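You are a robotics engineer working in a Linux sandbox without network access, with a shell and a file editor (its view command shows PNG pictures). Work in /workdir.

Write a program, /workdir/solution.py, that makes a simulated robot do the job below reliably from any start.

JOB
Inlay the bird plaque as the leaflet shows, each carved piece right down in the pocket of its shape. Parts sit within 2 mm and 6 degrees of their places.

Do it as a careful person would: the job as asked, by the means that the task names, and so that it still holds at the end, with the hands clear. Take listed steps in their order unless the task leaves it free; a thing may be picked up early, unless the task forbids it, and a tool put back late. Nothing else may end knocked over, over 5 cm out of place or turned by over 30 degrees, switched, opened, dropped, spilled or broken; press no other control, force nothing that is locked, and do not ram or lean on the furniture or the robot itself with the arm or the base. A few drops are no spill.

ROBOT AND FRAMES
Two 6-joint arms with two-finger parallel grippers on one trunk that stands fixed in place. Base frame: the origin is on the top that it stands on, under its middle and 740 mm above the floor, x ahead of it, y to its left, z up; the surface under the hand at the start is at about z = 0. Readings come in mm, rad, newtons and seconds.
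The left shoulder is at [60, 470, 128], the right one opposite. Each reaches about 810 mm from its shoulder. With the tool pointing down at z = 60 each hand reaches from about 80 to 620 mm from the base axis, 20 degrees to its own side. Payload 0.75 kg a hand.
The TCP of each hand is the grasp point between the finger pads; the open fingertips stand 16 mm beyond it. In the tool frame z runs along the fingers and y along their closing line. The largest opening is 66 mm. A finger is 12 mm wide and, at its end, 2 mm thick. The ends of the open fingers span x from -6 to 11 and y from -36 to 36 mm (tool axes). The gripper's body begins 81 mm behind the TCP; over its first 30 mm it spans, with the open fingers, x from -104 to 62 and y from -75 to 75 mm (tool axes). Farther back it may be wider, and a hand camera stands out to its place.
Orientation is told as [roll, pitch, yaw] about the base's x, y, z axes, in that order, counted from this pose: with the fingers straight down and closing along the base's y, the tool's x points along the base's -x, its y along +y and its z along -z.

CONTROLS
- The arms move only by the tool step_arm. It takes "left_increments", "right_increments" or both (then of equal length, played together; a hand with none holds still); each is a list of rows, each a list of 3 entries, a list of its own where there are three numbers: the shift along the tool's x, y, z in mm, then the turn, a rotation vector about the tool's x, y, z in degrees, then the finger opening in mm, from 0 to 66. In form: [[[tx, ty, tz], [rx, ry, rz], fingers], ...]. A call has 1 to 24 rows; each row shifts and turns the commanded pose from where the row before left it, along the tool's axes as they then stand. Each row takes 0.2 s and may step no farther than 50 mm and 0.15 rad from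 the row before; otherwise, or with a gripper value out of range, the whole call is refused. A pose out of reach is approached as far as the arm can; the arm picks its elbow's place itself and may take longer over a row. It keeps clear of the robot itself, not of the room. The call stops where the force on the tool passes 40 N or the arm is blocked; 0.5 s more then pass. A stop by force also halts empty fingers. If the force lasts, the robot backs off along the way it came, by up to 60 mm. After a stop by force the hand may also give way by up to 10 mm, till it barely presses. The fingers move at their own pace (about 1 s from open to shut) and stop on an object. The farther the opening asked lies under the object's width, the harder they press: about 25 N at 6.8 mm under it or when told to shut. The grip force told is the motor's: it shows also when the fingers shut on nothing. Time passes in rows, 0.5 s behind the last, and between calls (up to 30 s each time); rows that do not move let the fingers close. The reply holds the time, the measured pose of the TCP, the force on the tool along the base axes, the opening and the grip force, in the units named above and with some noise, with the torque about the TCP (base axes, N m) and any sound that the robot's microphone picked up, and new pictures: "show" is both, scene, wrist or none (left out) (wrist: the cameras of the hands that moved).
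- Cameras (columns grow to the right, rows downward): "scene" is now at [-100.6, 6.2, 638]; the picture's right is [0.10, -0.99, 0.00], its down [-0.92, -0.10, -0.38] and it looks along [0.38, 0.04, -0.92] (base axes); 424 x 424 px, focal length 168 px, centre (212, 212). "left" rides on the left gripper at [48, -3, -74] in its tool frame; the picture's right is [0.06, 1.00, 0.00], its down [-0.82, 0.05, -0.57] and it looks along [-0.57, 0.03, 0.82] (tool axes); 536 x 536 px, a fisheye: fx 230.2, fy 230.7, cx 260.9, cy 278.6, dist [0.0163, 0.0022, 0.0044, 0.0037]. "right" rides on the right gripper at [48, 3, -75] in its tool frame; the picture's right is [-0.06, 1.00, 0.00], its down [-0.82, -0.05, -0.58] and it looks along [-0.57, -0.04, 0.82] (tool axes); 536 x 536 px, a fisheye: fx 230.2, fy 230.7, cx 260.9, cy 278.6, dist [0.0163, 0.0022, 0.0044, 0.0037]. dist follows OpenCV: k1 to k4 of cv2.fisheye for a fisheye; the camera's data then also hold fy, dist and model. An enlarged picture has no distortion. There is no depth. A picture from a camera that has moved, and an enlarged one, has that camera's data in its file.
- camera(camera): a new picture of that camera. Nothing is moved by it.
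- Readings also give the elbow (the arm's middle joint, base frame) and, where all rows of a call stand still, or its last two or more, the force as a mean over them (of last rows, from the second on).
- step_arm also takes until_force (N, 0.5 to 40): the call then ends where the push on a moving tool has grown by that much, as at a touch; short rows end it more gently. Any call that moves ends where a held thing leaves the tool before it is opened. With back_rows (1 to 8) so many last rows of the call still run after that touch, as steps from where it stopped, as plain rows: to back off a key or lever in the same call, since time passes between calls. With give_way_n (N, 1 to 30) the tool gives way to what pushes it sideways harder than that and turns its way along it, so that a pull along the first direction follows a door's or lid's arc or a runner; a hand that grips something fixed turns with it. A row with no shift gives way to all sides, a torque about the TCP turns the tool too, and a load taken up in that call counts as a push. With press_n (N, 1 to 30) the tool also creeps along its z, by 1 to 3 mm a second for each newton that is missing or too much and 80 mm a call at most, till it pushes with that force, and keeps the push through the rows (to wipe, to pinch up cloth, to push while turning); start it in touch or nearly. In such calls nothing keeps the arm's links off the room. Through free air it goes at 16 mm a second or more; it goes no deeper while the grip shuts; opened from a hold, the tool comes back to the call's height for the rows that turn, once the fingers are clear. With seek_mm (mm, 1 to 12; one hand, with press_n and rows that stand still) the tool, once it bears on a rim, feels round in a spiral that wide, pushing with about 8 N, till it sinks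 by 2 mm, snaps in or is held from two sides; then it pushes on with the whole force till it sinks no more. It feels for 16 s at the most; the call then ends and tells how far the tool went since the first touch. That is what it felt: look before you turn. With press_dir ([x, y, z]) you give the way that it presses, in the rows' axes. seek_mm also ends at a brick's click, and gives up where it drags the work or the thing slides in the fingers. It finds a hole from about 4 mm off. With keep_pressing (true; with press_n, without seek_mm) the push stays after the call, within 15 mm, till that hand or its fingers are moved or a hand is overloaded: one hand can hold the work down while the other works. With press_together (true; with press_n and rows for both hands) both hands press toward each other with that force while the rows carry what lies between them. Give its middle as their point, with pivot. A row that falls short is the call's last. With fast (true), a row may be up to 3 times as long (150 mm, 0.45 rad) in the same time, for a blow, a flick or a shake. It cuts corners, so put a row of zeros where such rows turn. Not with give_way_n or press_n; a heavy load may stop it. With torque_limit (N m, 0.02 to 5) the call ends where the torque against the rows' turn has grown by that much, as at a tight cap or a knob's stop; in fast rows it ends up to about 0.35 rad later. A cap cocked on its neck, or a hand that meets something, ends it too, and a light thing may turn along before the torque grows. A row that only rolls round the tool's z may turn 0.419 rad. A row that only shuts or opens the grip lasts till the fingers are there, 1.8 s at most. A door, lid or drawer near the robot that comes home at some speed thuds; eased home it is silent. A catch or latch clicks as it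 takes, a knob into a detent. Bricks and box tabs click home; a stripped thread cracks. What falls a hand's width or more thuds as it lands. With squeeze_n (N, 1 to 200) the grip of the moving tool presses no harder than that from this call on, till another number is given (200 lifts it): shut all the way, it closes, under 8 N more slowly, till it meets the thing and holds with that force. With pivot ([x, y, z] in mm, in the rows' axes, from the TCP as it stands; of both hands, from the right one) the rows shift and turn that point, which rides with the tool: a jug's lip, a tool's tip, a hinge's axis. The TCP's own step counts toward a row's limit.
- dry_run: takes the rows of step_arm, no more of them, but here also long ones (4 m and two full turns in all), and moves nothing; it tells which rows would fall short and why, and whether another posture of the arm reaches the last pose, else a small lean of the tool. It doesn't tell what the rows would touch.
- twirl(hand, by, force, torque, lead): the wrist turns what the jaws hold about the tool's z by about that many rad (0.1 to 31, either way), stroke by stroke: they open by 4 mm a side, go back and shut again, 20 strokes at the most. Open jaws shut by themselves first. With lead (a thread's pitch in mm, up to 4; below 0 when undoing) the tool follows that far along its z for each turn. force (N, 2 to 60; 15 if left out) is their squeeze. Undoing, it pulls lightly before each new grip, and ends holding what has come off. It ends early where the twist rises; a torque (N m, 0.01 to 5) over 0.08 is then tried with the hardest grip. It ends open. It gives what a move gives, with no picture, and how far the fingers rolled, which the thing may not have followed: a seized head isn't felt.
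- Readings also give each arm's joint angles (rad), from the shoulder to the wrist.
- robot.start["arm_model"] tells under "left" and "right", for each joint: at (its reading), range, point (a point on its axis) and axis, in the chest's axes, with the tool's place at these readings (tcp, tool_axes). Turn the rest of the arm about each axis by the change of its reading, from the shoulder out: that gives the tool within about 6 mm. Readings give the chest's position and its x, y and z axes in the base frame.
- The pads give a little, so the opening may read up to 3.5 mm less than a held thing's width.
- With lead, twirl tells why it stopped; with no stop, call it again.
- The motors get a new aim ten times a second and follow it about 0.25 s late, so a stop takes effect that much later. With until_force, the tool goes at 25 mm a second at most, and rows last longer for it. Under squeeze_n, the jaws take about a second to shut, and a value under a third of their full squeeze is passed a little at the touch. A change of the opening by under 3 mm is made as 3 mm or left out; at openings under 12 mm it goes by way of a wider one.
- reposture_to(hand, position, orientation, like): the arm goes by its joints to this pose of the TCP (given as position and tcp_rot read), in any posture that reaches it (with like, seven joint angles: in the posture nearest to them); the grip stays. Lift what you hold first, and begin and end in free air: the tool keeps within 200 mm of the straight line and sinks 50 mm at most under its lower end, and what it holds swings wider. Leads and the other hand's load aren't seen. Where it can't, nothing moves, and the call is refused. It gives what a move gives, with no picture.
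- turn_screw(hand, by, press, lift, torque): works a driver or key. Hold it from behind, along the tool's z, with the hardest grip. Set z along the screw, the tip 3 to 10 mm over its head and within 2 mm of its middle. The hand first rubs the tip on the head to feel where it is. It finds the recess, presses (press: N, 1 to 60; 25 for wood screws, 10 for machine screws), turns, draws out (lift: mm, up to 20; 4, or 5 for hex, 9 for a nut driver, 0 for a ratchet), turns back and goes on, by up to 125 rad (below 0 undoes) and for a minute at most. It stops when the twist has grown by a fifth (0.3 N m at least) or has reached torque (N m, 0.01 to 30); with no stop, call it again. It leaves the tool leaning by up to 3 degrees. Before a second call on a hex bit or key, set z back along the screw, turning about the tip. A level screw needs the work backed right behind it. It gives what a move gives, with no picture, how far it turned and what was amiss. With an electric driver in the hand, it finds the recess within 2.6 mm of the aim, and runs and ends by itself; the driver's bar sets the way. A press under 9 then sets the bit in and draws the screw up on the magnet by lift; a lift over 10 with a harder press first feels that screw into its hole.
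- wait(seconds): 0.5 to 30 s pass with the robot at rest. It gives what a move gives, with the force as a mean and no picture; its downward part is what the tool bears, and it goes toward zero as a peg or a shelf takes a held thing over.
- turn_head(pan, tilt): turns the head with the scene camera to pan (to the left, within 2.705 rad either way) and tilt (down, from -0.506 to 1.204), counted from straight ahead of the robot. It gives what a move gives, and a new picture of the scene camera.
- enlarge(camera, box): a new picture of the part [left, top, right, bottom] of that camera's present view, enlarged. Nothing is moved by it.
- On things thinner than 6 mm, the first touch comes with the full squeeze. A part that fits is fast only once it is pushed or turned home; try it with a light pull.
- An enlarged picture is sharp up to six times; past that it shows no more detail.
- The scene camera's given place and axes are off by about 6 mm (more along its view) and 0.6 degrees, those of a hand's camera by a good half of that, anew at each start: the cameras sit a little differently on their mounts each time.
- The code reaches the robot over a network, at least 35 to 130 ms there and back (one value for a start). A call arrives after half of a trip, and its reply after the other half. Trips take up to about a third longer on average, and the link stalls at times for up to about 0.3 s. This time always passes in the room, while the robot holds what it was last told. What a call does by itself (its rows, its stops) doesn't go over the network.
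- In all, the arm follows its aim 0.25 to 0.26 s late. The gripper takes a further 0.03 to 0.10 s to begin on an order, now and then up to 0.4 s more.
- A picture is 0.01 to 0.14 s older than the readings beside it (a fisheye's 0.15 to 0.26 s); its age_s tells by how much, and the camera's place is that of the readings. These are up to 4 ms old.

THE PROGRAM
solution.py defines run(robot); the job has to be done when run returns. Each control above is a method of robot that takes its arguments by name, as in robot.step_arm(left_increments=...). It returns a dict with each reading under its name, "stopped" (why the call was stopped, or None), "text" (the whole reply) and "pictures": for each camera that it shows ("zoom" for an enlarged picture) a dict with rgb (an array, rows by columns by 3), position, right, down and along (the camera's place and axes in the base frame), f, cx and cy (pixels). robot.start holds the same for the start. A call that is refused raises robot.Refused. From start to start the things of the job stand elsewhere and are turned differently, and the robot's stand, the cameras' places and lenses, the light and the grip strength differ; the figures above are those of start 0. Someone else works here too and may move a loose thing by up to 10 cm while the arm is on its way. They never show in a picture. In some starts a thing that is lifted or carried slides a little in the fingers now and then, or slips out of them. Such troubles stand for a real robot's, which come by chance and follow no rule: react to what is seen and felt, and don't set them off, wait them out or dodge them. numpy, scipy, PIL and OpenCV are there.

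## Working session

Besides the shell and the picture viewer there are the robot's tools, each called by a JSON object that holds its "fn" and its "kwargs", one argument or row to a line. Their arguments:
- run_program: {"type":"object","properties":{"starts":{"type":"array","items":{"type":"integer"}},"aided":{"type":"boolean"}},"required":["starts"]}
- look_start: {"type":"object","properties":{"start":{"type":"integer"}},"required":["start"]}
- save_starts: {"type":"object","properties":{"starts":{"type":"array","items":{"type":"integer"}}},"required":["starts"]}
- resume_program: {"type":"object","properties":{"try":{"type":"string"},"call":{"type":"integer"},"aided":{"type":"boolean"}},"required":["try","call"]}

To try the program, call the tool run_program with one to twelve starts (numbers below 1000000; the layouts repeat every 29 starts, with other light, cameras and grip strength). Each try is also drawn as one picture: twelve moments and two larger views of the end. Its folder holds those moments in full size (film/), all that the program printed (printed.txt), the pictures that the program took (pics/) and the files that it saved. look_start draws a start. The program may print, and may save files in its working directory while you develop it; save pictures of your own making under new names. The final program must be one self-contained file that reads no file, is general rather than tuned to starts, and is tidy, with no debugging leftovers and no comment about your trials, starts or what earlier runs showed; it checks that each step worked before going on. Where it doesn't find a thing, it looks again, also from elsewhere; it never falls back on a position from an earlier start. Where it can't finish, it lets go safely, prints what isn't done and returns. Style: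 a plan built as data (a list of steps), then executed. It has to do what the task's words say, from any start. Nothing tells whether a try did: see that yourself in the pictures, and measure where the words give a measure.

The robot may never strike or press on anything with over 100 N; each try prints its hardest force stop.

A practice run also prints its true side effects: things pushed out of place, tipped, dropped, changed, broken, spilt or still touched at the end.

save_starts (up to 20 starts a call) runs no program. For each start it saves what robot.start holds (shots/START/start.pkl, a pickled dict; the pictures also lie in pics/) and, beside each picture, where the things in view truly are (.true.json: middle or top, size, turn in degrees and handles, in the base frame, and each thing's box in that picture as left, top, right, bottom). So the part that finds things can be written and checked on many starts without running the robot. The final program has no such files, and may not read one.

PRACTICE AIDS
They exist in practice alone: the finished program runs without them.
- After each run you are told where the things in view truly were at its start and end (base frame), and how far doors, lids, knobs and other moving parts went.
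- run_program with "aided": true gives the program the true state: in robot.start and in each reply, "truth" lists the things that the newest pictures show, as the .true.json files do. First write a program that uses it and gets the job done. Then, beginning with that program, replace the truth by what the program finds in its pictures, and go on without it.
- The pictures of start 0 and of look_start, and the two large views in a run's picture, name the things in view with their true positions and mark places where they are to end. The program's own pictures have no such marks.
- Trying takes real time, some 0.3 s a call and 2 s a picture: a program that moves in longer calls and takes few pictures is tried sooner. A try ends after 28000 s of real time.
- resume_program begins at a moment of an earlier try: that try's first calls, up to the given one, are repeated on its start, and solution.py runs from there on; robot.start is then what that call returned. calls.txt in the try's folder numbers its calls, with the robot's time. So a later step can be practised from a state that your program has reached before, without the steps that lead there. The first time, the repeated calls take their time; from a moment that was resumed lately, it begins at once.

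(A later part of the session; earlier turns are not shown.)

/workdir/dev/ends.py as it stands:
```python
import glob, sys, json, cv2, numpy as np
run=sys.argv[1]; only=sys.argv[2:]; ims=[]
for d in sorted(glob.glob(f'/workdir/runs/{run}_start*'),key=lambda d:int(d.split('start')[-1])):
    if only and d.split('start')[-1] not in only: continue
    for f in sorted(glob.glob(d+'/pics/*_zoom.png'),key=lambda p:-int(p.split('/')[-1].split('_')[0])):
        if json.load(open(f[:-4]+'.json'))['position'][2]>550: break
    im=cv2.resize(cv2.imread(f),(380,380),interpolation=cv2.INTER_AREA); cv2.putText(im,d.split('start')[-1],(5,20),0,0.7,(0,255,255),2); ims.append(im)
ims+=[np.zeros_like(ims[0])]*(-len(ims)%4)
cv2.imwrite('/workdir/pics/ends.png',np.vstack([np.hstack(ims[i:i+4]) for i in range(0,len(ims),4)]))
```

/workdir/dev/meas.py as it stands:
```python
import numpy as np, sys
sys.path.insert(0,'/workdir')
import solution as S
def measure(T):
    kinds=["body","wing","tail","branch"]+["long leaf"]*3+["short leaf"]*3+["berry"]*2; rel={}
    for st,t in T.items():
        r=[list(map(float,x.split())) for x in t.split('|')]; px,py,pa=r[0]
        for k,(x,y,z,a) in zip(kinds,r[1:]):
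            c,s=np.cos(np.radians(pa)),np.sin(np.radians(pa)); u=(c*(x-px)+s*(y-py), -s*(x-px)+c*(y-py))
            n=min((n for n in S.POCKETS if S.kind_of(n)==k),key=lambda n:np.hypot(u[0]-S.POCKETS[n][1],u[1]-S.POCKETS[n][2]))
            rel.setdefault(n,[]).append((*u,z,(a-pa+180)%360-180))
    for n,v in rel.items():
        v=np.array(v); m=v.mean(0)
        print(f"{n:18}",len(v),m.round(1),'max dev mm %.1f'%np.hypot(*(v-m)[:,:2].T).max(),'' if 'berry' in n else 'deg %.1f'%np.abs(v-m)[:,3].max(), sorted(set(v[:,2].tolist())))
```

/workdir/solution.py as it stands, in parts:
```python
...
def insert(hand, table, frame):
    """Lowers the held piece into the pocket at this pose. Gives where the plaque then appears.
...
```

{"fn": "run_program", "kwargs": {
  "starts": [141,142,143,144,145,146,147,148,149,150,164,172]
}}

```text
start 141: the program ran to its end; ended at 590 s after 546 calls; force stops 0; side effects: none; picture: runs/035_start141/film.png
truly, at the start (base frame, mm): walnut plaque middle [346.0, 9.0, 12.0], turned -177.0 degrees; bird body middle [401.0, 350.0, 16.0], turned -102.0 degrees; bird wing middle [411.0, 245.0, 15.0], turned -65.0 degrees; bird tail middle [325.0, 234.0, 16.0], turned -125.0 degrees; branch middle [282.0, 351.0, 15.0], turned -80.0 degrees; long leaf middle [401.0, -187.0, 15.0], turned -90.0 degrees; long leaf middle [400.0, -264.0, 15.0], turned -105.0 degrees; long leaf middle [400.0, -340.0, 15.0], turned -150.0 degrees; short leaf middle [296.0, -188.0, 15.0], turned -120.0 degrees; short leaf middle [296.0, -263.0, 15.0], turned -80.0 degrees; short leaf middle [296.0, -338.0, 15.0], turned -25.0 degrees; berry middle [236.0, 349.0, 15.0], turned 87.0 degrees; berry middle [260.0, 215.0, 15.0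], turned -90.0 degrees; leaf tray middle [355.0, -265.0, 8.0], turned -90.0 degrees; bird tray middle [355.0, 305.0, 8.0], turned -90.0 degrees; leaflet middle [616.0, 0.0, 133.0], turned -91.0 degrees
truly, at the end (base frame, mm): walnut plaque middle [346.0, 9.0, 12.0], turned -177.0 degrees; bird body middle [354.0, -5.0, 28.0], turned -177.0 degrees; bird wing middle [345.0, 4.0, 41.0], turned -178.0 degrees; bird tail middle [319.0, 56.0, 28.0], turned -177.0 degrees; branch middle [379.0, 51.0, 27.0], turned 175.0 degrees; long leaf middle [414.0, -6.0, 27.0], turned -163.0 degrees; long leaf middle [273.0, 49.0, 27.0], turned 42.0 degrees; long leaf middle [286.0, -55.0, 27.0], turned 148.0 degrees; short leaf middle [277.0, -1.0, 27.0], turned 103.0 degrees; short leaf middle [415.0, -61.0, 27.0], turned -142.0 degrees; short leaf middle [410.0, 86.0, 27.0], turned -52.0 degrees; berry middle [354.0, 88.0, 27.0], turned 16.0 degrees; berry middle [329.0, -69.0, 27.0], turned -147.0 degrees; bird tray middle [355.0, 305.0, 8.0], turned -90.0 degrees; leaf tray middle [355.0, -265.0, 8.0], turned -90.0 degrees; duster middle [321.0, -521.0, 19.0], its own corners [[269.0, -541.0, 7.0], [227.0, -470.0, 1.0], [316.0, -547.0, 44.0], [369.0, -599.0, 1.0]], 21% lying open
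Done: every piece is inlaid.

start 142: the program ran to its end; ended at 538 s after 498 calls; force stops 0; side effects: none; picture: runs/035_start142/film.png
truly, at the start (base frame, mm): walnut plaque middle [342.0, 22.0, 12.0], turned -105.0 degrees; bird body middle [401.0, 350.0, 16.0], turned -102.0 degrees; bird wing middle [411.0, 245.0, 15.0], turned -65.0 degrees; bird tail middle [325.0, 234.0, 16.0], turned -125.0 degrees; branch middle [282.0, 351.0, 15.0], turned -80.0 degrees; long leaf middle [401.0, -187.0, 15.0], turned -90.0 degrees; long leaf middle [400.0, -264.0, 15.0], turned -105.0 degrees; long leaf middle [400.0, -340.0, 15.0], turned -150.0 degrees; short leaf middle [296.0, -188.0, 15.0], turned -120.0 degrees; short leaf middle [296.0, -263.0, 15.0], turned -80.0 degrees; short leaf middle [296.0, -338.0, 15.0], turned -25.0 degrees; berry middle [163.0, 293.0, 9.0], turned 69.0 degrees; berry middle [260.0, 215.0, 15.0], turned -90.0 degrees; bird tray middle [355.0, 305.0, 8.0], turned -90.0 degrees; leaf tray middle [355.0, -265.0, 8.0], turned -90.0 degrees; leaflet middle [609.0, 27.0, 133.0], turned -91.0 degrees
truly, at the end (base frame, mm): walnut plaque middle [341.0, 21.0, 12.0], turned -105.0 degrees; bird body middle [358.0, 25.0, 28.0], turned -105.0 degrees; bird wing middle [347.0, 19.0, 41.0], turned -105.0 degrees; bird tail middle [289.0, 10.0, 28.0], turned -105.0 degrees; branch middle [312.0, 66.0, 27.0], turned -113.0 degrees; long leaf middle [385.0, -57.0, 27.0], turned -140.0 degrees; long leaf middle [282.0, -35.0, 27.0], turned 115.0 degrees; long leaf middle [378.0, 81.0, 27.0], turned -90.0 degrees; short leaf middle [429.0, 65.0, 27.0], turned -71.0 degrees; short leaf middle [330.0, -48.0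, 27.0], turned 175.0 degrees; short leaf middle [288.0, 105.0, 27.0], turned 20.0 degrees; berry middle [269.0, 53.0, 27.0], turned 114.0 degrees; berry middle [412.0, -19.0, 27.0], turned -137.0 degrees; bird tray middle [355.0, 305.0, 8.0], turned -90.0 degrees; leaf tray middle [355.0, -265.0, 8.0], turned -90.0 degrees; duster middle [321.0, -521.0, 19.0], its own corners [[269.0, -541.0, 7.0], [227.0, -470.0, 1.0], [316.0, -547.0, 44.0], [369.0, -599.0, 1.0]], 21% lying open
Done: every piece is inlaid.

start 143: the program ran to its end; ended at 745 s after 644 calls; force stops 0; side effects: none; picture: runs/035_start143/film.png
truly, at the start (base frame, mm): walnut plaque middle [365.0, 65.0, 12.0], turned -99.0 degrees; bird body middle [401.0, 400.0, 16.0], turned -102.0 degrees; bird wing middle [411.0, 296.0, 15.0], turned -65.0 degrees; bird tail middle [325.0, 284.0, 16.0], turned -125.0 degrees; branch middle [281.0, 401.0, 15.0], turned -80.0 degrees; long leaf middle [393.0, -125.0, 15.0], turned -89.0 degrees; long leaf middle [394.0, -201.0, 15.0], turned -104.0 degrees; long leaf middle [394.0, -277.0, 15.0], turned -149.0 degrees; short leaf middle [288.0, -127.0, 15.0], turned -119.0 degrees; short leaf middle [289.0, -202.0, 15.0], turned -79.0 degrees; short leaf middle [290.0, -277.0, 15.0], turned -24.0 degrees; berry middle [233.0, 364.0, 15.0], turned 12.0 degrees; berry middle [260.0, 265.0, 15.0], turned -90.0 degrees; leaf tray middle [348.0, -203.0, 8.0], turned -89.0 degrees; bird tray middle [355.0, 355.0, 8.0], turned -90.0 degrees; leaflet middle [607.0, 85.0, 133.0], turned -90.0 degrees
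truly, at the end (base frame, mm): walnut plaque middle [368.0, 67.0, 12.0], turned -101.0 degrees; bird body middle [384.0, 72.0, 28.0], turned -101.0 degrees; bird wing middle [373.0, 66.0, 41.0], turned -100.0 degrees; bird tail middle [317.0, 52.0, 28.0], turned -101.0 degrees; branch middle [335.0, 109.0, 27.0], turned -109.0 degrees; long leaf middle [314.0, 6.0, 27.0], turned 120.0 degrees; long leaf middle [398.0, 130.0, 27.0], turned -86.0 degrees; long leaf middle [418.0, -6.0, 27.0], turned -136.0 degrees; short leaf middle [452.0, 119.0, 27.0], turned -65.0 degrees; short leaf middle [363.0, -3.0, 27.0], turned 179.0 degrees; short leaf middle [308.0, 147.0, 27.0], turned 25.0 degrees; berry middle [294.0, 94.0, 27.0], turned -29.0 degrees; berry middle [442.0, 33.0, 27.0], turned 118.0 degrees; bird tray middle [355.0, 355.0, 8.0], turned -90.0 degrees; duster middle [321.0, -471.0, 19.0], its own corners [[269.0, -491.0, 7.0], [227.0, -420.0, 1.0], [317.0, -497.0, 44.0], [369.0, -549.0, 1.0]], 21% lying open; leaf tray middle [348.0, -203.0, 8.0], turned -89.0 degrees
Looking again: the wing is not where it was.
The right hand fell short: stopped in row 17 (right hand): the held thing left the tool; the commanded pose is now the measured one.
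Looking again: the hand was stopped with the short leaf.
Done: every piece is inlaid.

start 144: the program ran to its end; ended at 652 s after 573 calls; force stops 0; side effects: none; picture: runs/035_start144/film.png
truly, at the start (base frame, mm): walnut plaque middle [343.0, 24.0, 12.0], turned -95.0 degrees; bird body middle [401.0, 350.0, 16.0], turned -102.0 degrees; bird wing middle [411.0, 246.0, 15.0], turned -65.0 degrees; bird tail middle [325.0, 234.0, 16.0], turned -125.0 degrees; branch middle [281.0, 351.0, 15.0], turned -80.0 degrees; long leaf middle [401.0, -187.0, 15.0], turned -90.0 degrees; long leaf middle [400.0, -263.0, 15.0], turned -105.0 degrees; long leaf middle [400.0, -340.0, 15.0], turned -150.0 degrees; short leaf middle [296.0, -188.0, 15.0], turned -120.0 degrees; short leaf middle [296.0, -263.0, 15.0], turned -80.0 degrees; short leaf middle [296.0, -338.0, 15.0], turned -25.0 degrees; berry middle [225.0, 380.0, 15.0], turned -144.0 degrees; berry middle [260.0, 215.0, 15.0], turned -90.0 degrees; leaf tray middle [355.0, -265.0, 8.0], turned -90.0 degrees; bird tray middle [355.0, 305.0, 8.0], turned -90.0 degrees; leaflet middle [618.0, 17.0, 133.0], turned -91.0 degrees
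truly, at the end (base frame, mm): walnut plaque middle [342.0, 24.0, 12.0], turned -95.0 degrees; bird body middle [357.0, 30.0, 28.0], turned -95.0 degrees; bird wing middle [348.0, 23.0, 41.0], turned -95.0 degrees; bird tail middle [293.0, 5.0, 28.0], turned -95.0 degrees; branch middle [306.0, 62.0, 27.0], turned -104.0 degrees; long leaf middle [366.0, 90.0, 27.0], turned -80.0 degrees; long leaf middle [398.0, -45.0, 27.0], turned -130.0 degrees; long leaf middle [294.0, -42.0, 27.0], turned 125.0 degrees; short leaf middle [421.0, 83.0, 27.0], turned -62.0 degrees; short leaf middle [344.0, -46.0, 27.0], turned -175.0 degrees; short leaf middle [275.0, 98.0, 27.0], turned 30.0 degrees; berry middle [266.0, 43.0, 27.0], turned -150.0 degrees; berry middle [419.0, -3.0, 27.0], turned -141.0 degrees; bird tray middle [352.0, 306.0, 8.0], turned -90.0 degrees; leaf tray middle [355.0, -265.0, 8.0], turned -90.0 degrees; duster middle [321.0, -521.0, 19.0], its own corners [[269.0, -541.0, 7.0], [227.0, -470.0, 1.0], [317.0, -547.0, 44.0], [369.0, -599.0, 1.0]], 21% lying open
Looking again: the body is not where it was.
Done: every piece is inlaid.

start 145: the program ran to its end; ended at 608 s after 565 calls; force stops 0; side effects: none; picture: runs/035_start145/film.png
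truly, at the start (base frame, mm): walnut plaque middle [318.0, 22.0, 12.0], turned -77.0 degrees; bird body middle [401.0, 350.0, 16.0], turned -102.0 degrees; bird wing middle [411.0, 245.0, 15.0], turned -65.0 degrees; bird tail middle [325.0, 234.0, 16.0], turned -125.0 degrees; branch middle [282.0, 351.0, 15.0], turned -80.0 degrees; long leaf middle [396.0, -176.0, 15.0], turned -91.0 degrees; long leaf middle [395.0, -252.0, 15.0], turned -106.0 degrees; long leaf middle [393.0, -328.0, 15.0], turned -151.0 degrees; short leaf middle [291.0, -174.0, 15.0], turned -121.0 degrees; short leaf middle [291.0, -250.0, 15.0], turned -81.0 degrees; short leaf middle [289.0, -325.0, 15.0], turned -26.0 degrees; berry middle [119.0, 283.0, 9.0], turned -159.0 degrees; berry middle [260.0, 215.0, 15.0], turned -90.0 degrees; leaf tray middle [349.0, -252.0, 8.0], turned -91.0 degrees; bird tray middle [355.0, 305.0, 8.0], turned -90.0 degrees; leaflet middle [612.0, 25.0, 133.0], turned -90.0 degrees
truly, at the end (base frame, mm): walnut plaque middle [318.0, 23.0, 12.0], turned -77.0 degrees; bird body middle [330.0, 34.0, 28.0], turned -77.0 degrees; bird wing middle [324.0, 24.0, 41.0], turned -77.0 degrees; bird tail middle [277.0, -11.0, 28.0], turned -77.0 degrees; branch middle [271.0, 47.0, 27.0], turned -84.0 degrees; long leaf middle [320.0, 92.0, 27.0], turned -62.0 degrees; long leaf middle [392.0, -24.0, 27.0], turned -112.0 degrees; long leaf middle [291.0, -55.0, 27.0], turned 144.0 degrees; short leaf middle [374.0, 103.0, 27.0], turned -43.0 degrees; short leaf middle [341.0, -42.0, 27.0], turned -156.0 degrees; short leaf middle [230.0, 71.0, 27.0], turned 48.0 degrees; berry middle [239.0, 16.0, 27.0], turned -12.0 degrees; berry middle [398.0, 21.0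, 27.0], turned -107.0 degrees; bird tray middle [355.0, 305.0, 8.0], turned -90.0 degrees; leaf tray middle [349.0, -252.0, 8.0], turned -91.0 degrees; duster middle [321.0, -521.0, 19.0], its own corners [[269.0, -541.0, 7.0], [227.0, -470.0, 1.0], [316.0, -547.0, 44.0], [369.0, -599.0, 1.0]], 21% lying open
Done: every piece is inlaid.

start 146: the program ran to its end; ended at 765 s after 660 calls; force stops 0; side effects: none; picture: runs/035_start146/film.png
truly, at the start (base frame, mm): walnut plaque middle [359.0, 4.0, 12.0], turned -80.0 degrees; bird body middle [401.0, 350.0, 16.0], turned -102.0 degrees; bird wing middle [411.0, 246.0, 15.0], turned -65.0 degrees; bird tail middle [325.0, 234.0, 16.0], turned -125.0 degrees; branch middle [281.0, 351.0, 15.0], turned -80.0 degrees; long leaf middle [401.0, -187.0, 15.0], turned -90.0 degrees; long leaf middle [400.0, -263.0, 15.0], turned -105.0 degrees; long leaf middle [400.0, -340.0, 15.0], turned -150.0 degrees; short leaf middle [296.0, -188.0, 15.0], turned -120.0 degrees; short leaf middle [296.0, -263.0, 15.0], turned -80.0 degrees; short leaf middle [296.0, -338.0, 15.0], turned -25.0 degrees; berry middle [84.0, 250.0, 9.0], turned -85.0 degrees; berry middle [260.0, 215.0, 15.0], turned -90.0 degrees; leaf tray middle [355.0, -265.0, 8.0], turned -90.0 degrees; bird tray middle [355.0, 305.0, 8.0], turned -90.0 degrees; leaflet middle [600.0, 20.0, 133.0], turned -90.0 degrees
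truly, at the end (base frame, mm): walnut plaque middle [359.0, 4.0, 12.0], turned -80.0 degrees; bird body middle [372.0, 15.0, 28.0], turned -80.0 degrees; bird wing middle [365.0, 6.0, 41.0], turned -80.0 degrees; bird tail middle [317.0, -27.0, 28.0], turned -80.0 degrees; branch middle [314.0, 33.0, 27.0], turned -88.0 degrees; long leaf middle [366.0, 74.0, 27.0], turned -66.0 degrees; long leaf middle [328.0, -72.0, 27.0], turned 139.0 degrees; long leaf middle [431.0, -48.0, 27.0], turned -115.0 degrees; short leaf middle [420.0, 82.0, 27.0], turned -45.0 degrees; short leaf middle [378.0, -63.0, 27.0], turned -161.0 degrees; short leaf middle [275.0, 59.0, 27.0], turned 45.0 degrees; berry middle [280.0, 3.0, 27.0], turned 29.0 degrees; berry middle [439.0, -2.0, 27.0], turned -155.0 degrees; bird tray middle [355.0, 305.0, 8.0], turned -90.0 degrees; leaf tray middle [355.0, -265.0, 8.0], turned -90.0 degrees; duster middle [321.0, -521.0, 19.0], its own corners [[269.0, -541.0, 7.0], [227.0, -470.0, 1.0], [317.0, -547.0, 44.0], [369.0, -599.0, 1.0]], 21% lying open
Looking again: the long leaf is not where it was.
Looking again: something is in the short leaf's way.
Done: every piece is inlaid.

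start 147: the program ran to its end; ended at 600 s after 570 calls; force stops 0; side effects: none; picture: runs/035_start147/film.png
truly, at the start (base frame, mm): walnut plaque middle [351.0, 16.0, 12.0], turned -74.0 degrees; bird body middle [401.0, 350.0, 16.0], turned -102.0 degrees; bird wing middle [411.0, 246.0, 15.0], turned -65.0 degrees; bird tail middle [325.0, 234.0, 16.0], turned -125.0 degrees; branch middle [281.0, 351.0, 15.0], turned -80.0 degrees; long leaf middle [401.0, -187.0, 15.0], turned -90.0 degrees; long leaf middle [400.0, -263.0, 15.0], turned -105.0 degrees; long leaf middle [400.0, -340.0, 15.0], turned -150.0 degrees; short leaf middle [296.0, -188.0, 15.0], turned -120.0 degrees; short leaf middle [296.0, -263.0, 15.0], turned -80.0 degrees; short leaf middle [296.0, -338.0, 15.0], turned -25.0 degrees; berry middle [160.0, 355.0, 9.0], turned 99.0 degrees; berry middle [260.0, 215.0, 15.0], turned -90.0 degrees; bird tray middle [355.0, 305.0, 8.0], turned -90.0 degrees; leaf tray middle [355.0, -265.0, 8.0], turned -90.0 degrees; leaflet middle [600.0, 20.0, 133.0], turned -90.0 degrees
truly, at the end (base frame, mm): walnut plaque middle [350.0, 15.0, 12.0], turned -73.0 degrees; bird body middle [362.0, 27.0, 28.0], turned -73.0 degrees; bird wing middle [356.0, 17.0, 41.0], turned -73.0 degrees; bird tail middle [311.0, -21.0, 28.0], turned -73.0 degrees; branch middle [301.0, 38.0, 27.0], turned -81.0 degrees; long leaf middle [348.0, 85.0, 27.0], turned -58.0 degrees; long leaf middle [329.0, -65.0, 27.0], turned 147.0 degrees; long leaf middle [428.0, -27.0, 27.0], turned -108.0 degrees; short leaf middle [401.0, 100.0, 27.0], turned -37.0 degrees; short leaf middle [377.0, -49.0, 27.0], turned -153.0 degrees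; short leaf middle [259.0, 58.0, 27.0], turned 52.0 degrees; berry middle [272.0, 4.0, 27.0], turned -168.0 degrees; berry middle [430.0, 19.0, 27.0], turned -148.0 degrees; bird tray middle [355.0, 305.0, 8.0], turned -90.0 degrees; leaf tray middle [355.0, -265.0, 8.0], turned -90.0 degrees; duster middle [321.0, -521.0, 19.0], its own corners [[269.0, -541.0, 7.0], [227.0, -470.0, 1.0], [317.0, -547.0, 44.0], [369.0, -599.0, 1.0]], 21% lying open
Done: every piece is inlaid.

start 148: the program ran to its end; ended at 645 s after 592 calls; force stops 0; side effects: none; picture: runs/035_start148/film.png
truly, at the start (base frame, mm): walnut plaque middle [350.0, 6.0, 12.0], turned 86.0 degrees; bird body middle [401.0, 350.0, 16.0], turned -102.0 degrees; bird wing middle [411.0, 245.0, 15.0], turned -65.0 degrees; bird tail middle [325.0, 234.0, 16.0], turned -125.0 degrees; branch middle [282.0, 351.0, 15.0], turned -80.0 degrees; long leaf middle [401.0, -187.0, 15.0], turned -90.0 degrees; long leaf middle [400.0, -264.0, 15.0], turned -105.0 degrees; long leaf middle [400.0, -340.0, 15.0], turned -150.0 degrees; short leaf middle [296.0, -188.0, 15.0], turned -120.0 degrees; short leaf middle [296.0, -263.0, 15.0], turned -80.0 degrees; short leaf middle [296.0, -338.0, 15.0], turned -25.0 degrees; berry middle [127.0, 275.0, 9.0], turned -151.0 degrees; berry middle [260.0, 215.0, 15.0], turned -90.0 degrees; leaf tray middle [355.0, -265.0, 8.0], turned -90.0 degrees; bird tray middle [355.0, 305.0, 8.0], turned -90.0 degrees; leaflet middle [609.0, 37.0, 133.0], turned -90.0 degrees
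truly, at the end (base frame, mm): walnut plaque middle [350.0, 5.0, 12.0], turned 86.0 degrees; bird body middle [334.0, -1.0, 28.0], turned 87.0 degrees; bird wing middle [342.0, 7.0, 41.0], turned 87.0 degrees; bird tail middle [398.0, 26.0, 28.0], turned 87.0 degrees; branch middle [387.0, -32.0, 27.0], turned 79.0 degrees; long leaf middle [292.0, 72.0, 27.0], turned 51.0 degrees; long leaf middle [396.0, 72.0, 27.0], turned -53.0 degrees; long leaf middle [327.0, -61.0, 27.0], turned 102.0 degrees; short leaf middle [273.0, -56.0, 27.0], turned 121.0 degrees; short leaf middle [346.0, 75.0, 27.0], turned 7.0 degrees; short leaf middle [420.0, -67.0, 27.0], turned -149.0 degrees; berry middle [427.0, -11.0, 27.0], turned 71.0 degrees; berry middle [273.0, 30.0, 27.0], turned -100.0 degrees; bird tray middle [355.0, 305.0, 8.0], turned -90.0 degrees; leaf tray middle [355.0, -265.0, 8.0], turned -90.0 degrees; duster middle [321.0, -521.0, 19.0], its own corners [[269.0, -541.0, 7.0], [227.0, -470.0, 1.0], [316.0, -547.0, 44.0], [369.0, -599.0, 1.0]], 21% lying open
Looking again: the berry is not where it was.
Done: every piece is inlaid.

start 149: the program ran to its end; ended at 700 s after 653 calls; force stops 0; side effects: none; picture: runs/035_start149/film.png
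truly, at the start (base frame, mm): walnut plaque middle [361.0, -4.0, 12.0], turned -94.0 degrees; bird body middle [401.0, 350.0, 16.0], turned -102.0 degrees; bird wing middle [411.0, 246.0, 15.0], turned -65.0 degrees; bird tail middle [325.0, 234.0, 16.0], turned -125.0 degrees; branch middle [281.0, 351.0, 15.0], turned -80.0 degrees; long leaf middle [396.0, -194.0, 15.0], turned -92.0 degrees; long leaf middle [393.0, -270.0, 15.0], turned -107.0 degrees; long leaf middle [390.0, -346.0, 15.0], turned -152.0 degrees; short leaf middle [291.0, -191.0, 15.0], turned -122.0 degrees; short leaf middle [289.0, -266.0, 15.0], turned -82.0 degrees; short leaf middle [286.0, -341.0, 15.0], turned -27.0 degrees; berry middle [138.0, 303.0, 9.0], turned -37.0 degrees; berry middle [260.0, 215.0, 15.0], turned -90.0 degrees; bird tray middle [355.0, 305.0, 8.0], turned -90.0 degrees; leaf tray middle [348.0, -270.0, 8.0], turned -92.0 degrees; leaflet middle [615.0, 48.0, 133.0], turned -89.0 degrees
truly, at the end (base frame, mm): walnut plaque middle [361.0, -4.0, 12.0], turned -94.0 degrees; bird body middle [376.0, 3.0, 28.0], turned -94.0 degrees; bird wing middle [367.0, -4.0, 41.0], turned -94.0 degrees; bird tail middle [312.0, -24.0, 28.0], turned -94.0 degrees; branch middle [324.0, 35.0, 27.0], turned -102.0 degrees; long leaf middle [384.0, 62.0, 27.0], turned -79.0 degrees; long leaf middle [314.0, -70.0, 27.0], turned 126.0 degrees; long leaf middle [419.0, -71.0, 27.0], turned -129.0 degrees; short leaf middle [439.0, 57.0, 27.0], turned -61.0 degrees; short leaf middle [364.0, -73.0, 27.0], turned -174.0 degrees; short leaf middle [292.0, 68.0, 27.0], turned 31.0 degrees; berry middle [284.0, 14.0, 27.0], turned 97.0 degrees; berry middle [437.0, -29.0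, 27.0], turned -139.0 degrees; bird tray middle [355.0, 305.0, 8.0], turned -90.0 degrees; leaf tray middle [348.0, -270.0, 8.0], turned -92.0 degrees; duster middle [321.0, -521.0, 19.0], its own corners [[269.0, -541.0, 7.0], [227.0, -470.0, 1.0], [317.0, -547.0, 44.0], [369.0, -599.0, 1.0]], 21% lying open
Done: every piece is inlaid.

start 150: the program ran to its end; ended at 581 s after 557 calls; force stops 0; side effects: none; picture: runs/035_start150/film.png
truly, at the start (base frame, mm): walnut plaque middle [363.0, 9.0, 12.0], turned -83.0 degrees; bird body middle [401.0, 350.0, 16.0], turned -102.0 degrees; bird wing middle [411.0, 246.0, 15.0], turned -65.0 degrees; bird tail middle [325.0, 234.0, 16.0], turned -125.0 degrees; branch middle [281.0, 351.0, 15.0], turned -80.0 degrees; long leaf middle [401.0, -187.0, 15.0], turned -90.0 degrees; long leaf middle [400.0, -263.0, 15.0], turned -105.0 degrees; long leaf middle [400.0, -340.0, 15.0], turned -150.0 degrees; short leaf middle [296.0, -188.0, 15.0], turned -120.0 degrees; short leaf middle [296.0, -263.0, 15.0], turned -80.0 degrees; short leaf middle [296.0, -338.0, 15.0], turned -25.0 degrees; berry middle [251.0, 257.0, 15.0], turned -61.0 degrees; berry middle [260.0, 215.0, 15.0], turned -90.0 degrees; leaf tray middle [355.0, -265.0, 8.0], turned -90.0 degrees; bird tray middle [355.0, 305.0, 8.0], turned -90.0 degrees; leaflet middle [616.0, 43.0, 133.0], turned -89.0 degrees
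truly, at the end (base frame, mm): walnut plaque middle [363.0, 8.0, 12.0], turned -83.0 degrees; bird body middle [377.0, 18.0, 28.0], turned -83.0 degrees; bird wing middle [370.0, 8.0, 41.0], turned -83.0 degrees; bird tail middle [319.0, -21.0, 28.0], turned -83.0 degrees; branch middle [319.0, 39.0, 27.0], turned -91.0 degrees; long leaf middle [373.0, 77.0, 27.0], turned -68.0 degrees; long leaf middle [329.0, -66.0, 27.0], turned 137.0 degrees; long leaf middle [433.0, -46.0, 27.0], turned -118.0 degrees; short leaf middle [428.0, 83.0, 27.0], turned -48.0 degrees; short leaf middle [379.0, -60.0, 27.0], turned -163.0 degrees; short leaf middle [281.0, 66.0, 27.0], turned 42.0 degrees; berry middle [284.0, 10.0, 27.0], turned -82.0 degrees; bird tray middle [355.0, 305.0, 8.0], turned -90.0 degrees; leaf tray middle [355.0, -265.0, 8.0], turned -90.0 degrees; duster middle [321.0, -521.0, 19.0], its own corners [[269.0, -541.0, 7.0], [227.0, -470.0, 1.0], [317.0, -547.0, 44.0], [369.0, -599.0, 1.0]], 21% lying open; leaflet middle [616.0, 43.0, 133.0], turned -89.0 degrees
Done: every piece is inlaid.

start 164: the program ran to its end; ended at 708 s after 607 calls; force stops 0; side effects: none; picture: runs/035_start164/film.png
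truly, at the start (base frame, mm): walnut plaque middle [330.0, 74.0, 12.0], turned 16.0 degrees; bird body middle [401.0, 400.0, 16.0], turned -102.0 degrees; bird wing middle [411.0, 296.0, 15.0], turned -65.0 degrees; bird tail middle [325.0, 284.0, 16.0], turned -125.0 degrees; branch middle [281.0, 401.0, 15.0], turned -80.0 degrees; long leaf middle [401.0, -137.0, 15.0], turned -90.0 degrees; long leaf middle [400.0, -213.0, 15.0], turned -105.0 degrees; long leaf middle [400.0, -290.0, 15.0], turned -150.0 degrees; short leaf middle [296.0, -138.0, 15.0], turned -120.0 degrees; short leaf middle [296.0, -213.0, 15.0], turned -80.0 degrees; short leaf middle [296.0, -288.0, 15.0], turned -25.0 degrees; berry middle [254.0, 331.0, 15.0], turned 38.0 degrees; berry middle [260.0, 265.0, 15.0], turned -90.0 degrees; leaf tray middle [355.0, -215.0, 8.0], turned -90.0 degrees; bird tray middle [355.0, 355.0, 8.0], turned -90.0 degrees; leaflet middle [620.0, 45.0, 133.0], turned -89.0 degrees
truly, at the end (base frame, mm): walnut plaque middle [330.0, 74.0, 12.0], turned 16.0 degrees; bird body middle [318.0, 86.0, 28.0], turned 16.0 degrees; bird wing middle [328.0, 80.0, 41.0], turned 16.0 degrees; bird tail middle [367.0, 34.0, 28.0], turned 16.0 degrees; branch middle [308.0, 26.0, 27.0], turned 8.0 degrees; long leaf middle [260.0, 73.0, 27.0], turned 31.0 degrees; long leaf middle [374.0, 151.0, 27.0], turned -19.0 degrees; long leaf middle [409.0, 51.0, 27.0], turned -124.0 degrees; short leaf middle [247.0, 126.0, 27.0], turned 52.0 degrees; short leaf middle [286.0, -15.0, 27.0], turned 140.0 degrees; short leaf middle [394.0, 100.0, 27.0], turned -65.0 degrees; berry middle [339.0, -5.0, 27.0], turned 145.0 degrees; berry middle [328.0, 154.0, 27.0],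 turned -89.0 degrees; bird tray middle [355.0, 355.0, 8.0], turned -90.0 degrees; duster middle [321.0, -471.0, 19.0], its own corners [[269.0, -491.0, 7.0], [227.0, -420.0, 1.0], [317.0, -497.0, 44.0], [369.0, -549.0, 1.0]], 21% lying open; leaf tray middle [355.0, -215.0, 8.0], turned -90.0 degrees
Done: every piece is inlaid.

start 172: the program ran to its end; ended at 741 s after 643 calls; force stops 0; side effects: none; picture: runs/035_start172/film.png
truly, at the start (base frame, mm): walnut plaque middle [365.0, 65.0, 12.0], turned -99.0 degrees; bird body middle [401.0, 400.0, 16.0], turned -102.0 degrees; bird wing middle [411.0, 296.0, 15.0], turned -65.0 degrees; bird tail middle [325.0, 284.0, 16.0], turned -125.0 degrees; branch middle [281.0, 401.0, 15.0], turned -80.0 degrees; long leaf middle [393.0, -125.0, 15.0], turned -89.0 degrees; long leaf middle [394.0, -201.0, 15.0], turned -104.0 degrees; long leaf middle [394.0, -277.0, 15.0], turned -149.0 degrees; short leaf middle [288.0, -127.0, 15.0], turned -119.0 degrees; short leaf middle [289.0, -202.0, 15.0], turned -79.0 degrees; short leaf middle [290.0, -277.0, 15.0], turned -24.0 degrees; berry middle [233.0, 364.0, 15.0], turned 12.0 degrees; berry middle [260.0, 265.0, 15.0], turned -90.0 degrees; leaf tray middle [348.0, -203.0, 8.0], turned -89.0 degrees; leaflet middle [607.0, 85.0, 133.0], turned -90.0 degrees; bird tray middle [355.0, 355.0, 8.0], turned -90.0 degrees
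truly, at the end (base frame, mm): walnut plaque middle [365.0, 66.0, 12.0], turned -99.0 degrees; bird body middle [381.0, 71.0, 28.0], turned -99.0 degrees; bird wing middle [371.0, 65.0, 41.0], turned -99.0 degrees; bird tail middle [315.0, 49.0, 28.0], turned -99.0 degrees; branch middle [331.0, 106.0, 27.0], turned -107.0 degrees; long leaf middle [311.0, 3.0, 27.0], turned 121.0 degrees; long leaf middle [394.0, 130.0, 27.0], turned -84.0 degrees; long leaf middle [416.0, -6.0, 27.0], turned -134.0 degrees; short leaf middle [447.0, 120.0, 27.0], turned -64.0 degrees; short leaf middle [362.0, -4.0, 27.0], turned -179.0 degrees; short leaf middle [302.0, 144.0, 27.0], turned 26.0 degrees; berry middle [290.0, 90.0, 27.0], turned -26.0 degrees; berry middle [439.0, 33.0, 27.0], turned 126.0 degrees; bird tray middle [355.0, 355.0, 8.0], turned -90.0 degrees; duster middle [321.0, -471.0, 19.0], its own corners [[269.0, -491.0, 7.0], [227.0, -420.0, 1.0], [317.0, -497.0, 44.0], [369.0, -549.0, 1.0]], 21% lying open; leaf tray middle [348.0, -203.0, 8.0], turned -89.0 degrees
Looking again: the long leaf is not where it was.
Done: every piece is inlaid.
```

```bash
cd /workdir && cmp solution.py final_v3.py && echo same && python3 dev/ends.py 035 && ls runs/035_start150 runs/035_start150/film && cat > dev/m35.py <<'E'
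import sys; sys.path.insert(0,'/workdir/dev')
from meas import measure
measure({
141:"346 9 -177|354 -5 28 -177|345 4 41 -178|319 56 28 -177|379 51 27 175|414 -6 27 -163|273 49 27 42|286 -55 27 148|277 -1 27 103|415 -61 27 -142|410 86 27 -52|354 88 27 0|329 -69 27 0",
142:"341 21 -105|358 25 28 -105|347 19 41 -105|289 10 28 -105|312 66 27 -113|385 -57 27 -140|282 -35 27 115|378 81 27 -90|429 65 27 -71|330 -48 27 175|288 105 27 20|269 53 27 0|412 -19 27 0",
143:"368 67 -101|384 72 28 -101|373 66 41 -100|317 52 28 -101|335 109 27 -109|314 6 27 120|398 130 27 -86|418 -6 27 -136|452 119 27 -65|363 -3 27 179|308 147 27 25|294 94 27 0|442 33 27 0",
144:"342 24 -95|357 30 28 -95|348 23 41 -95|293 5 28 -95|306 62 27 -104|366 90 27 -80|398 -45 27 -130|294 -42 27 125|421 83 27 -62|344 -46 27 -175|275 98 27 30|266 43 27 0|419 -3 27 0",
145:"318 23 -77|330 34 28 -77|324 24 41 -77|277 -11 28 -77|271 47 27 -84|320 92 27 -62|392 -24 27 -112|291 -55 27 144|374 103 27 -43|341 -42 27 -156|230 71 27 48|239 16 27 0|398 21 27 0",
146:"359 4 -80|372 15 28 -80|365 6 41 -80|317 -27 28 -80|314 33 27 -88|366 74 27 -66|328 -72 27 139|431 -48 27 -115|420 82 27 -45|378 -63 27 -161|275 59 27 45|280 3 27 0|439 -2 27 0",
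147:"350 15 -73|362 27 28 -73|356 17 41 -73|311 -21 28 -73|301 38 27 -81|348 85 27 -58|329 -65 27 147|428 -27 27 -108|401 100 27 -37|377 -49 27 -153|259 58 27 52|272 4 27 0|430 19 27 0",
148:"350 5 86|334 -1 28 87|342 7 41 87|398 26 28 87|387 -32 27 79|292 72 27 51|396 72 27 -53|327 -61 27 102|273 -56 27 121|346 75 27 7|420 -67 27 -149|427 -11 27 0|273 30 27 0",
149:"361 -4 -94|376 3 28 -94|367 -4 41 -94|312 -24 28 -94|324 35 27 -102|384 62 27 -79|314 -70 27 126|419 -71 27 -129|439 57 27 -61|364 -73 27 -174|292 68 27 31|284 14 27 0|437 -29 27 0",
150:"363 8 -83|377 18 28 -83|370 8 41 -83|319 -21 28 -83|319 39 27 -91|373 77 27 -68|329 -66 27 137|433 -46 27 -118|428 83 27 -48|379 -60 27 -163|281 66 27 42|284 10 27 0",
164:"330 74 16|318 86 28 16|328 80 41 16|367 34 28 16|308 26 27 8|260 73 27 31|374 151 27 -19|409 51 27 -124|247 126 27 52|286 -15 27 140|394 100 27 -65|339 -5 27 0|328 154 27 0",
172:"365 66 -99|381 71 28 -99|371 65 41 -99|315 49 28 -99|331 106 27 -107|311 3 27 121|394 130 27 -84|416 -6 27 -134|447 120 27 -64|362 -4 27 -179|302 144 27 26|290 90 27 0|439 33 27 0",
})
E
python3 dev/m35.py
```

```text
same
runs/035_start150:
calls.txt
film
film.png
pics
printed.txt
solution.py

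runs/035_start150/film:
00_0s.png
01_26s.png
02_56s.png
03_89s.png
04_116s.png
05_149s.png
06_190s.png
07_236s.png
08_292s.png
09_401s.png
10_494s.png
11_581s.png
body               12 [-7.9 14.8 28.   0.1] max dev mm 1.1 deg 0.9 [28.0]
wing               12 [ 0.3  6.2 41.   0.1] max dev mm 2.2 deg 1.1 [41.0]
tail               12 [ 23.9 -47.4  28.    0.1] max dev mm 1.4 deg 0.9 [28.0]
branch             12 [-35.2 -39.8  27.   -7.9] max dev mm 1.4 deg 1.1 [27.0]
left long leaf     12 [-67.5  18.4  27.   14.9] max dev mm 1.8 deg 1.1 [27.0]
lower long leaf    12 [  69.9  -42.9   27.  -139.9] max dev mm 1.7 deg 1.1 [27.0]
upper long leaf    12 [ 63.1  62.1  27.  -35. ] max dev mm 1.4 deg 0.0 [27.0]
right short leaf   12 [ 69.2   7.6  27.  -80. ] max dev mm 1.3 deg 1.0 [27.0]
upper short leaf   12 [-66.   73.2  27.   34.8] max dev mm 1.3 deg 1.8 [27.0]
lower short leaf   12 [-67.4 -73.9  27.  125. ] max dev mm 1.5 deg 1.0 [27.0]
lower berry        12 [-12.1 -78.   27.   73.5] max dev mm 1.5  [27.0]
upper berry        11 [20.  78.1 27.  72.6] max dev mm 1.5  [27.0]
```

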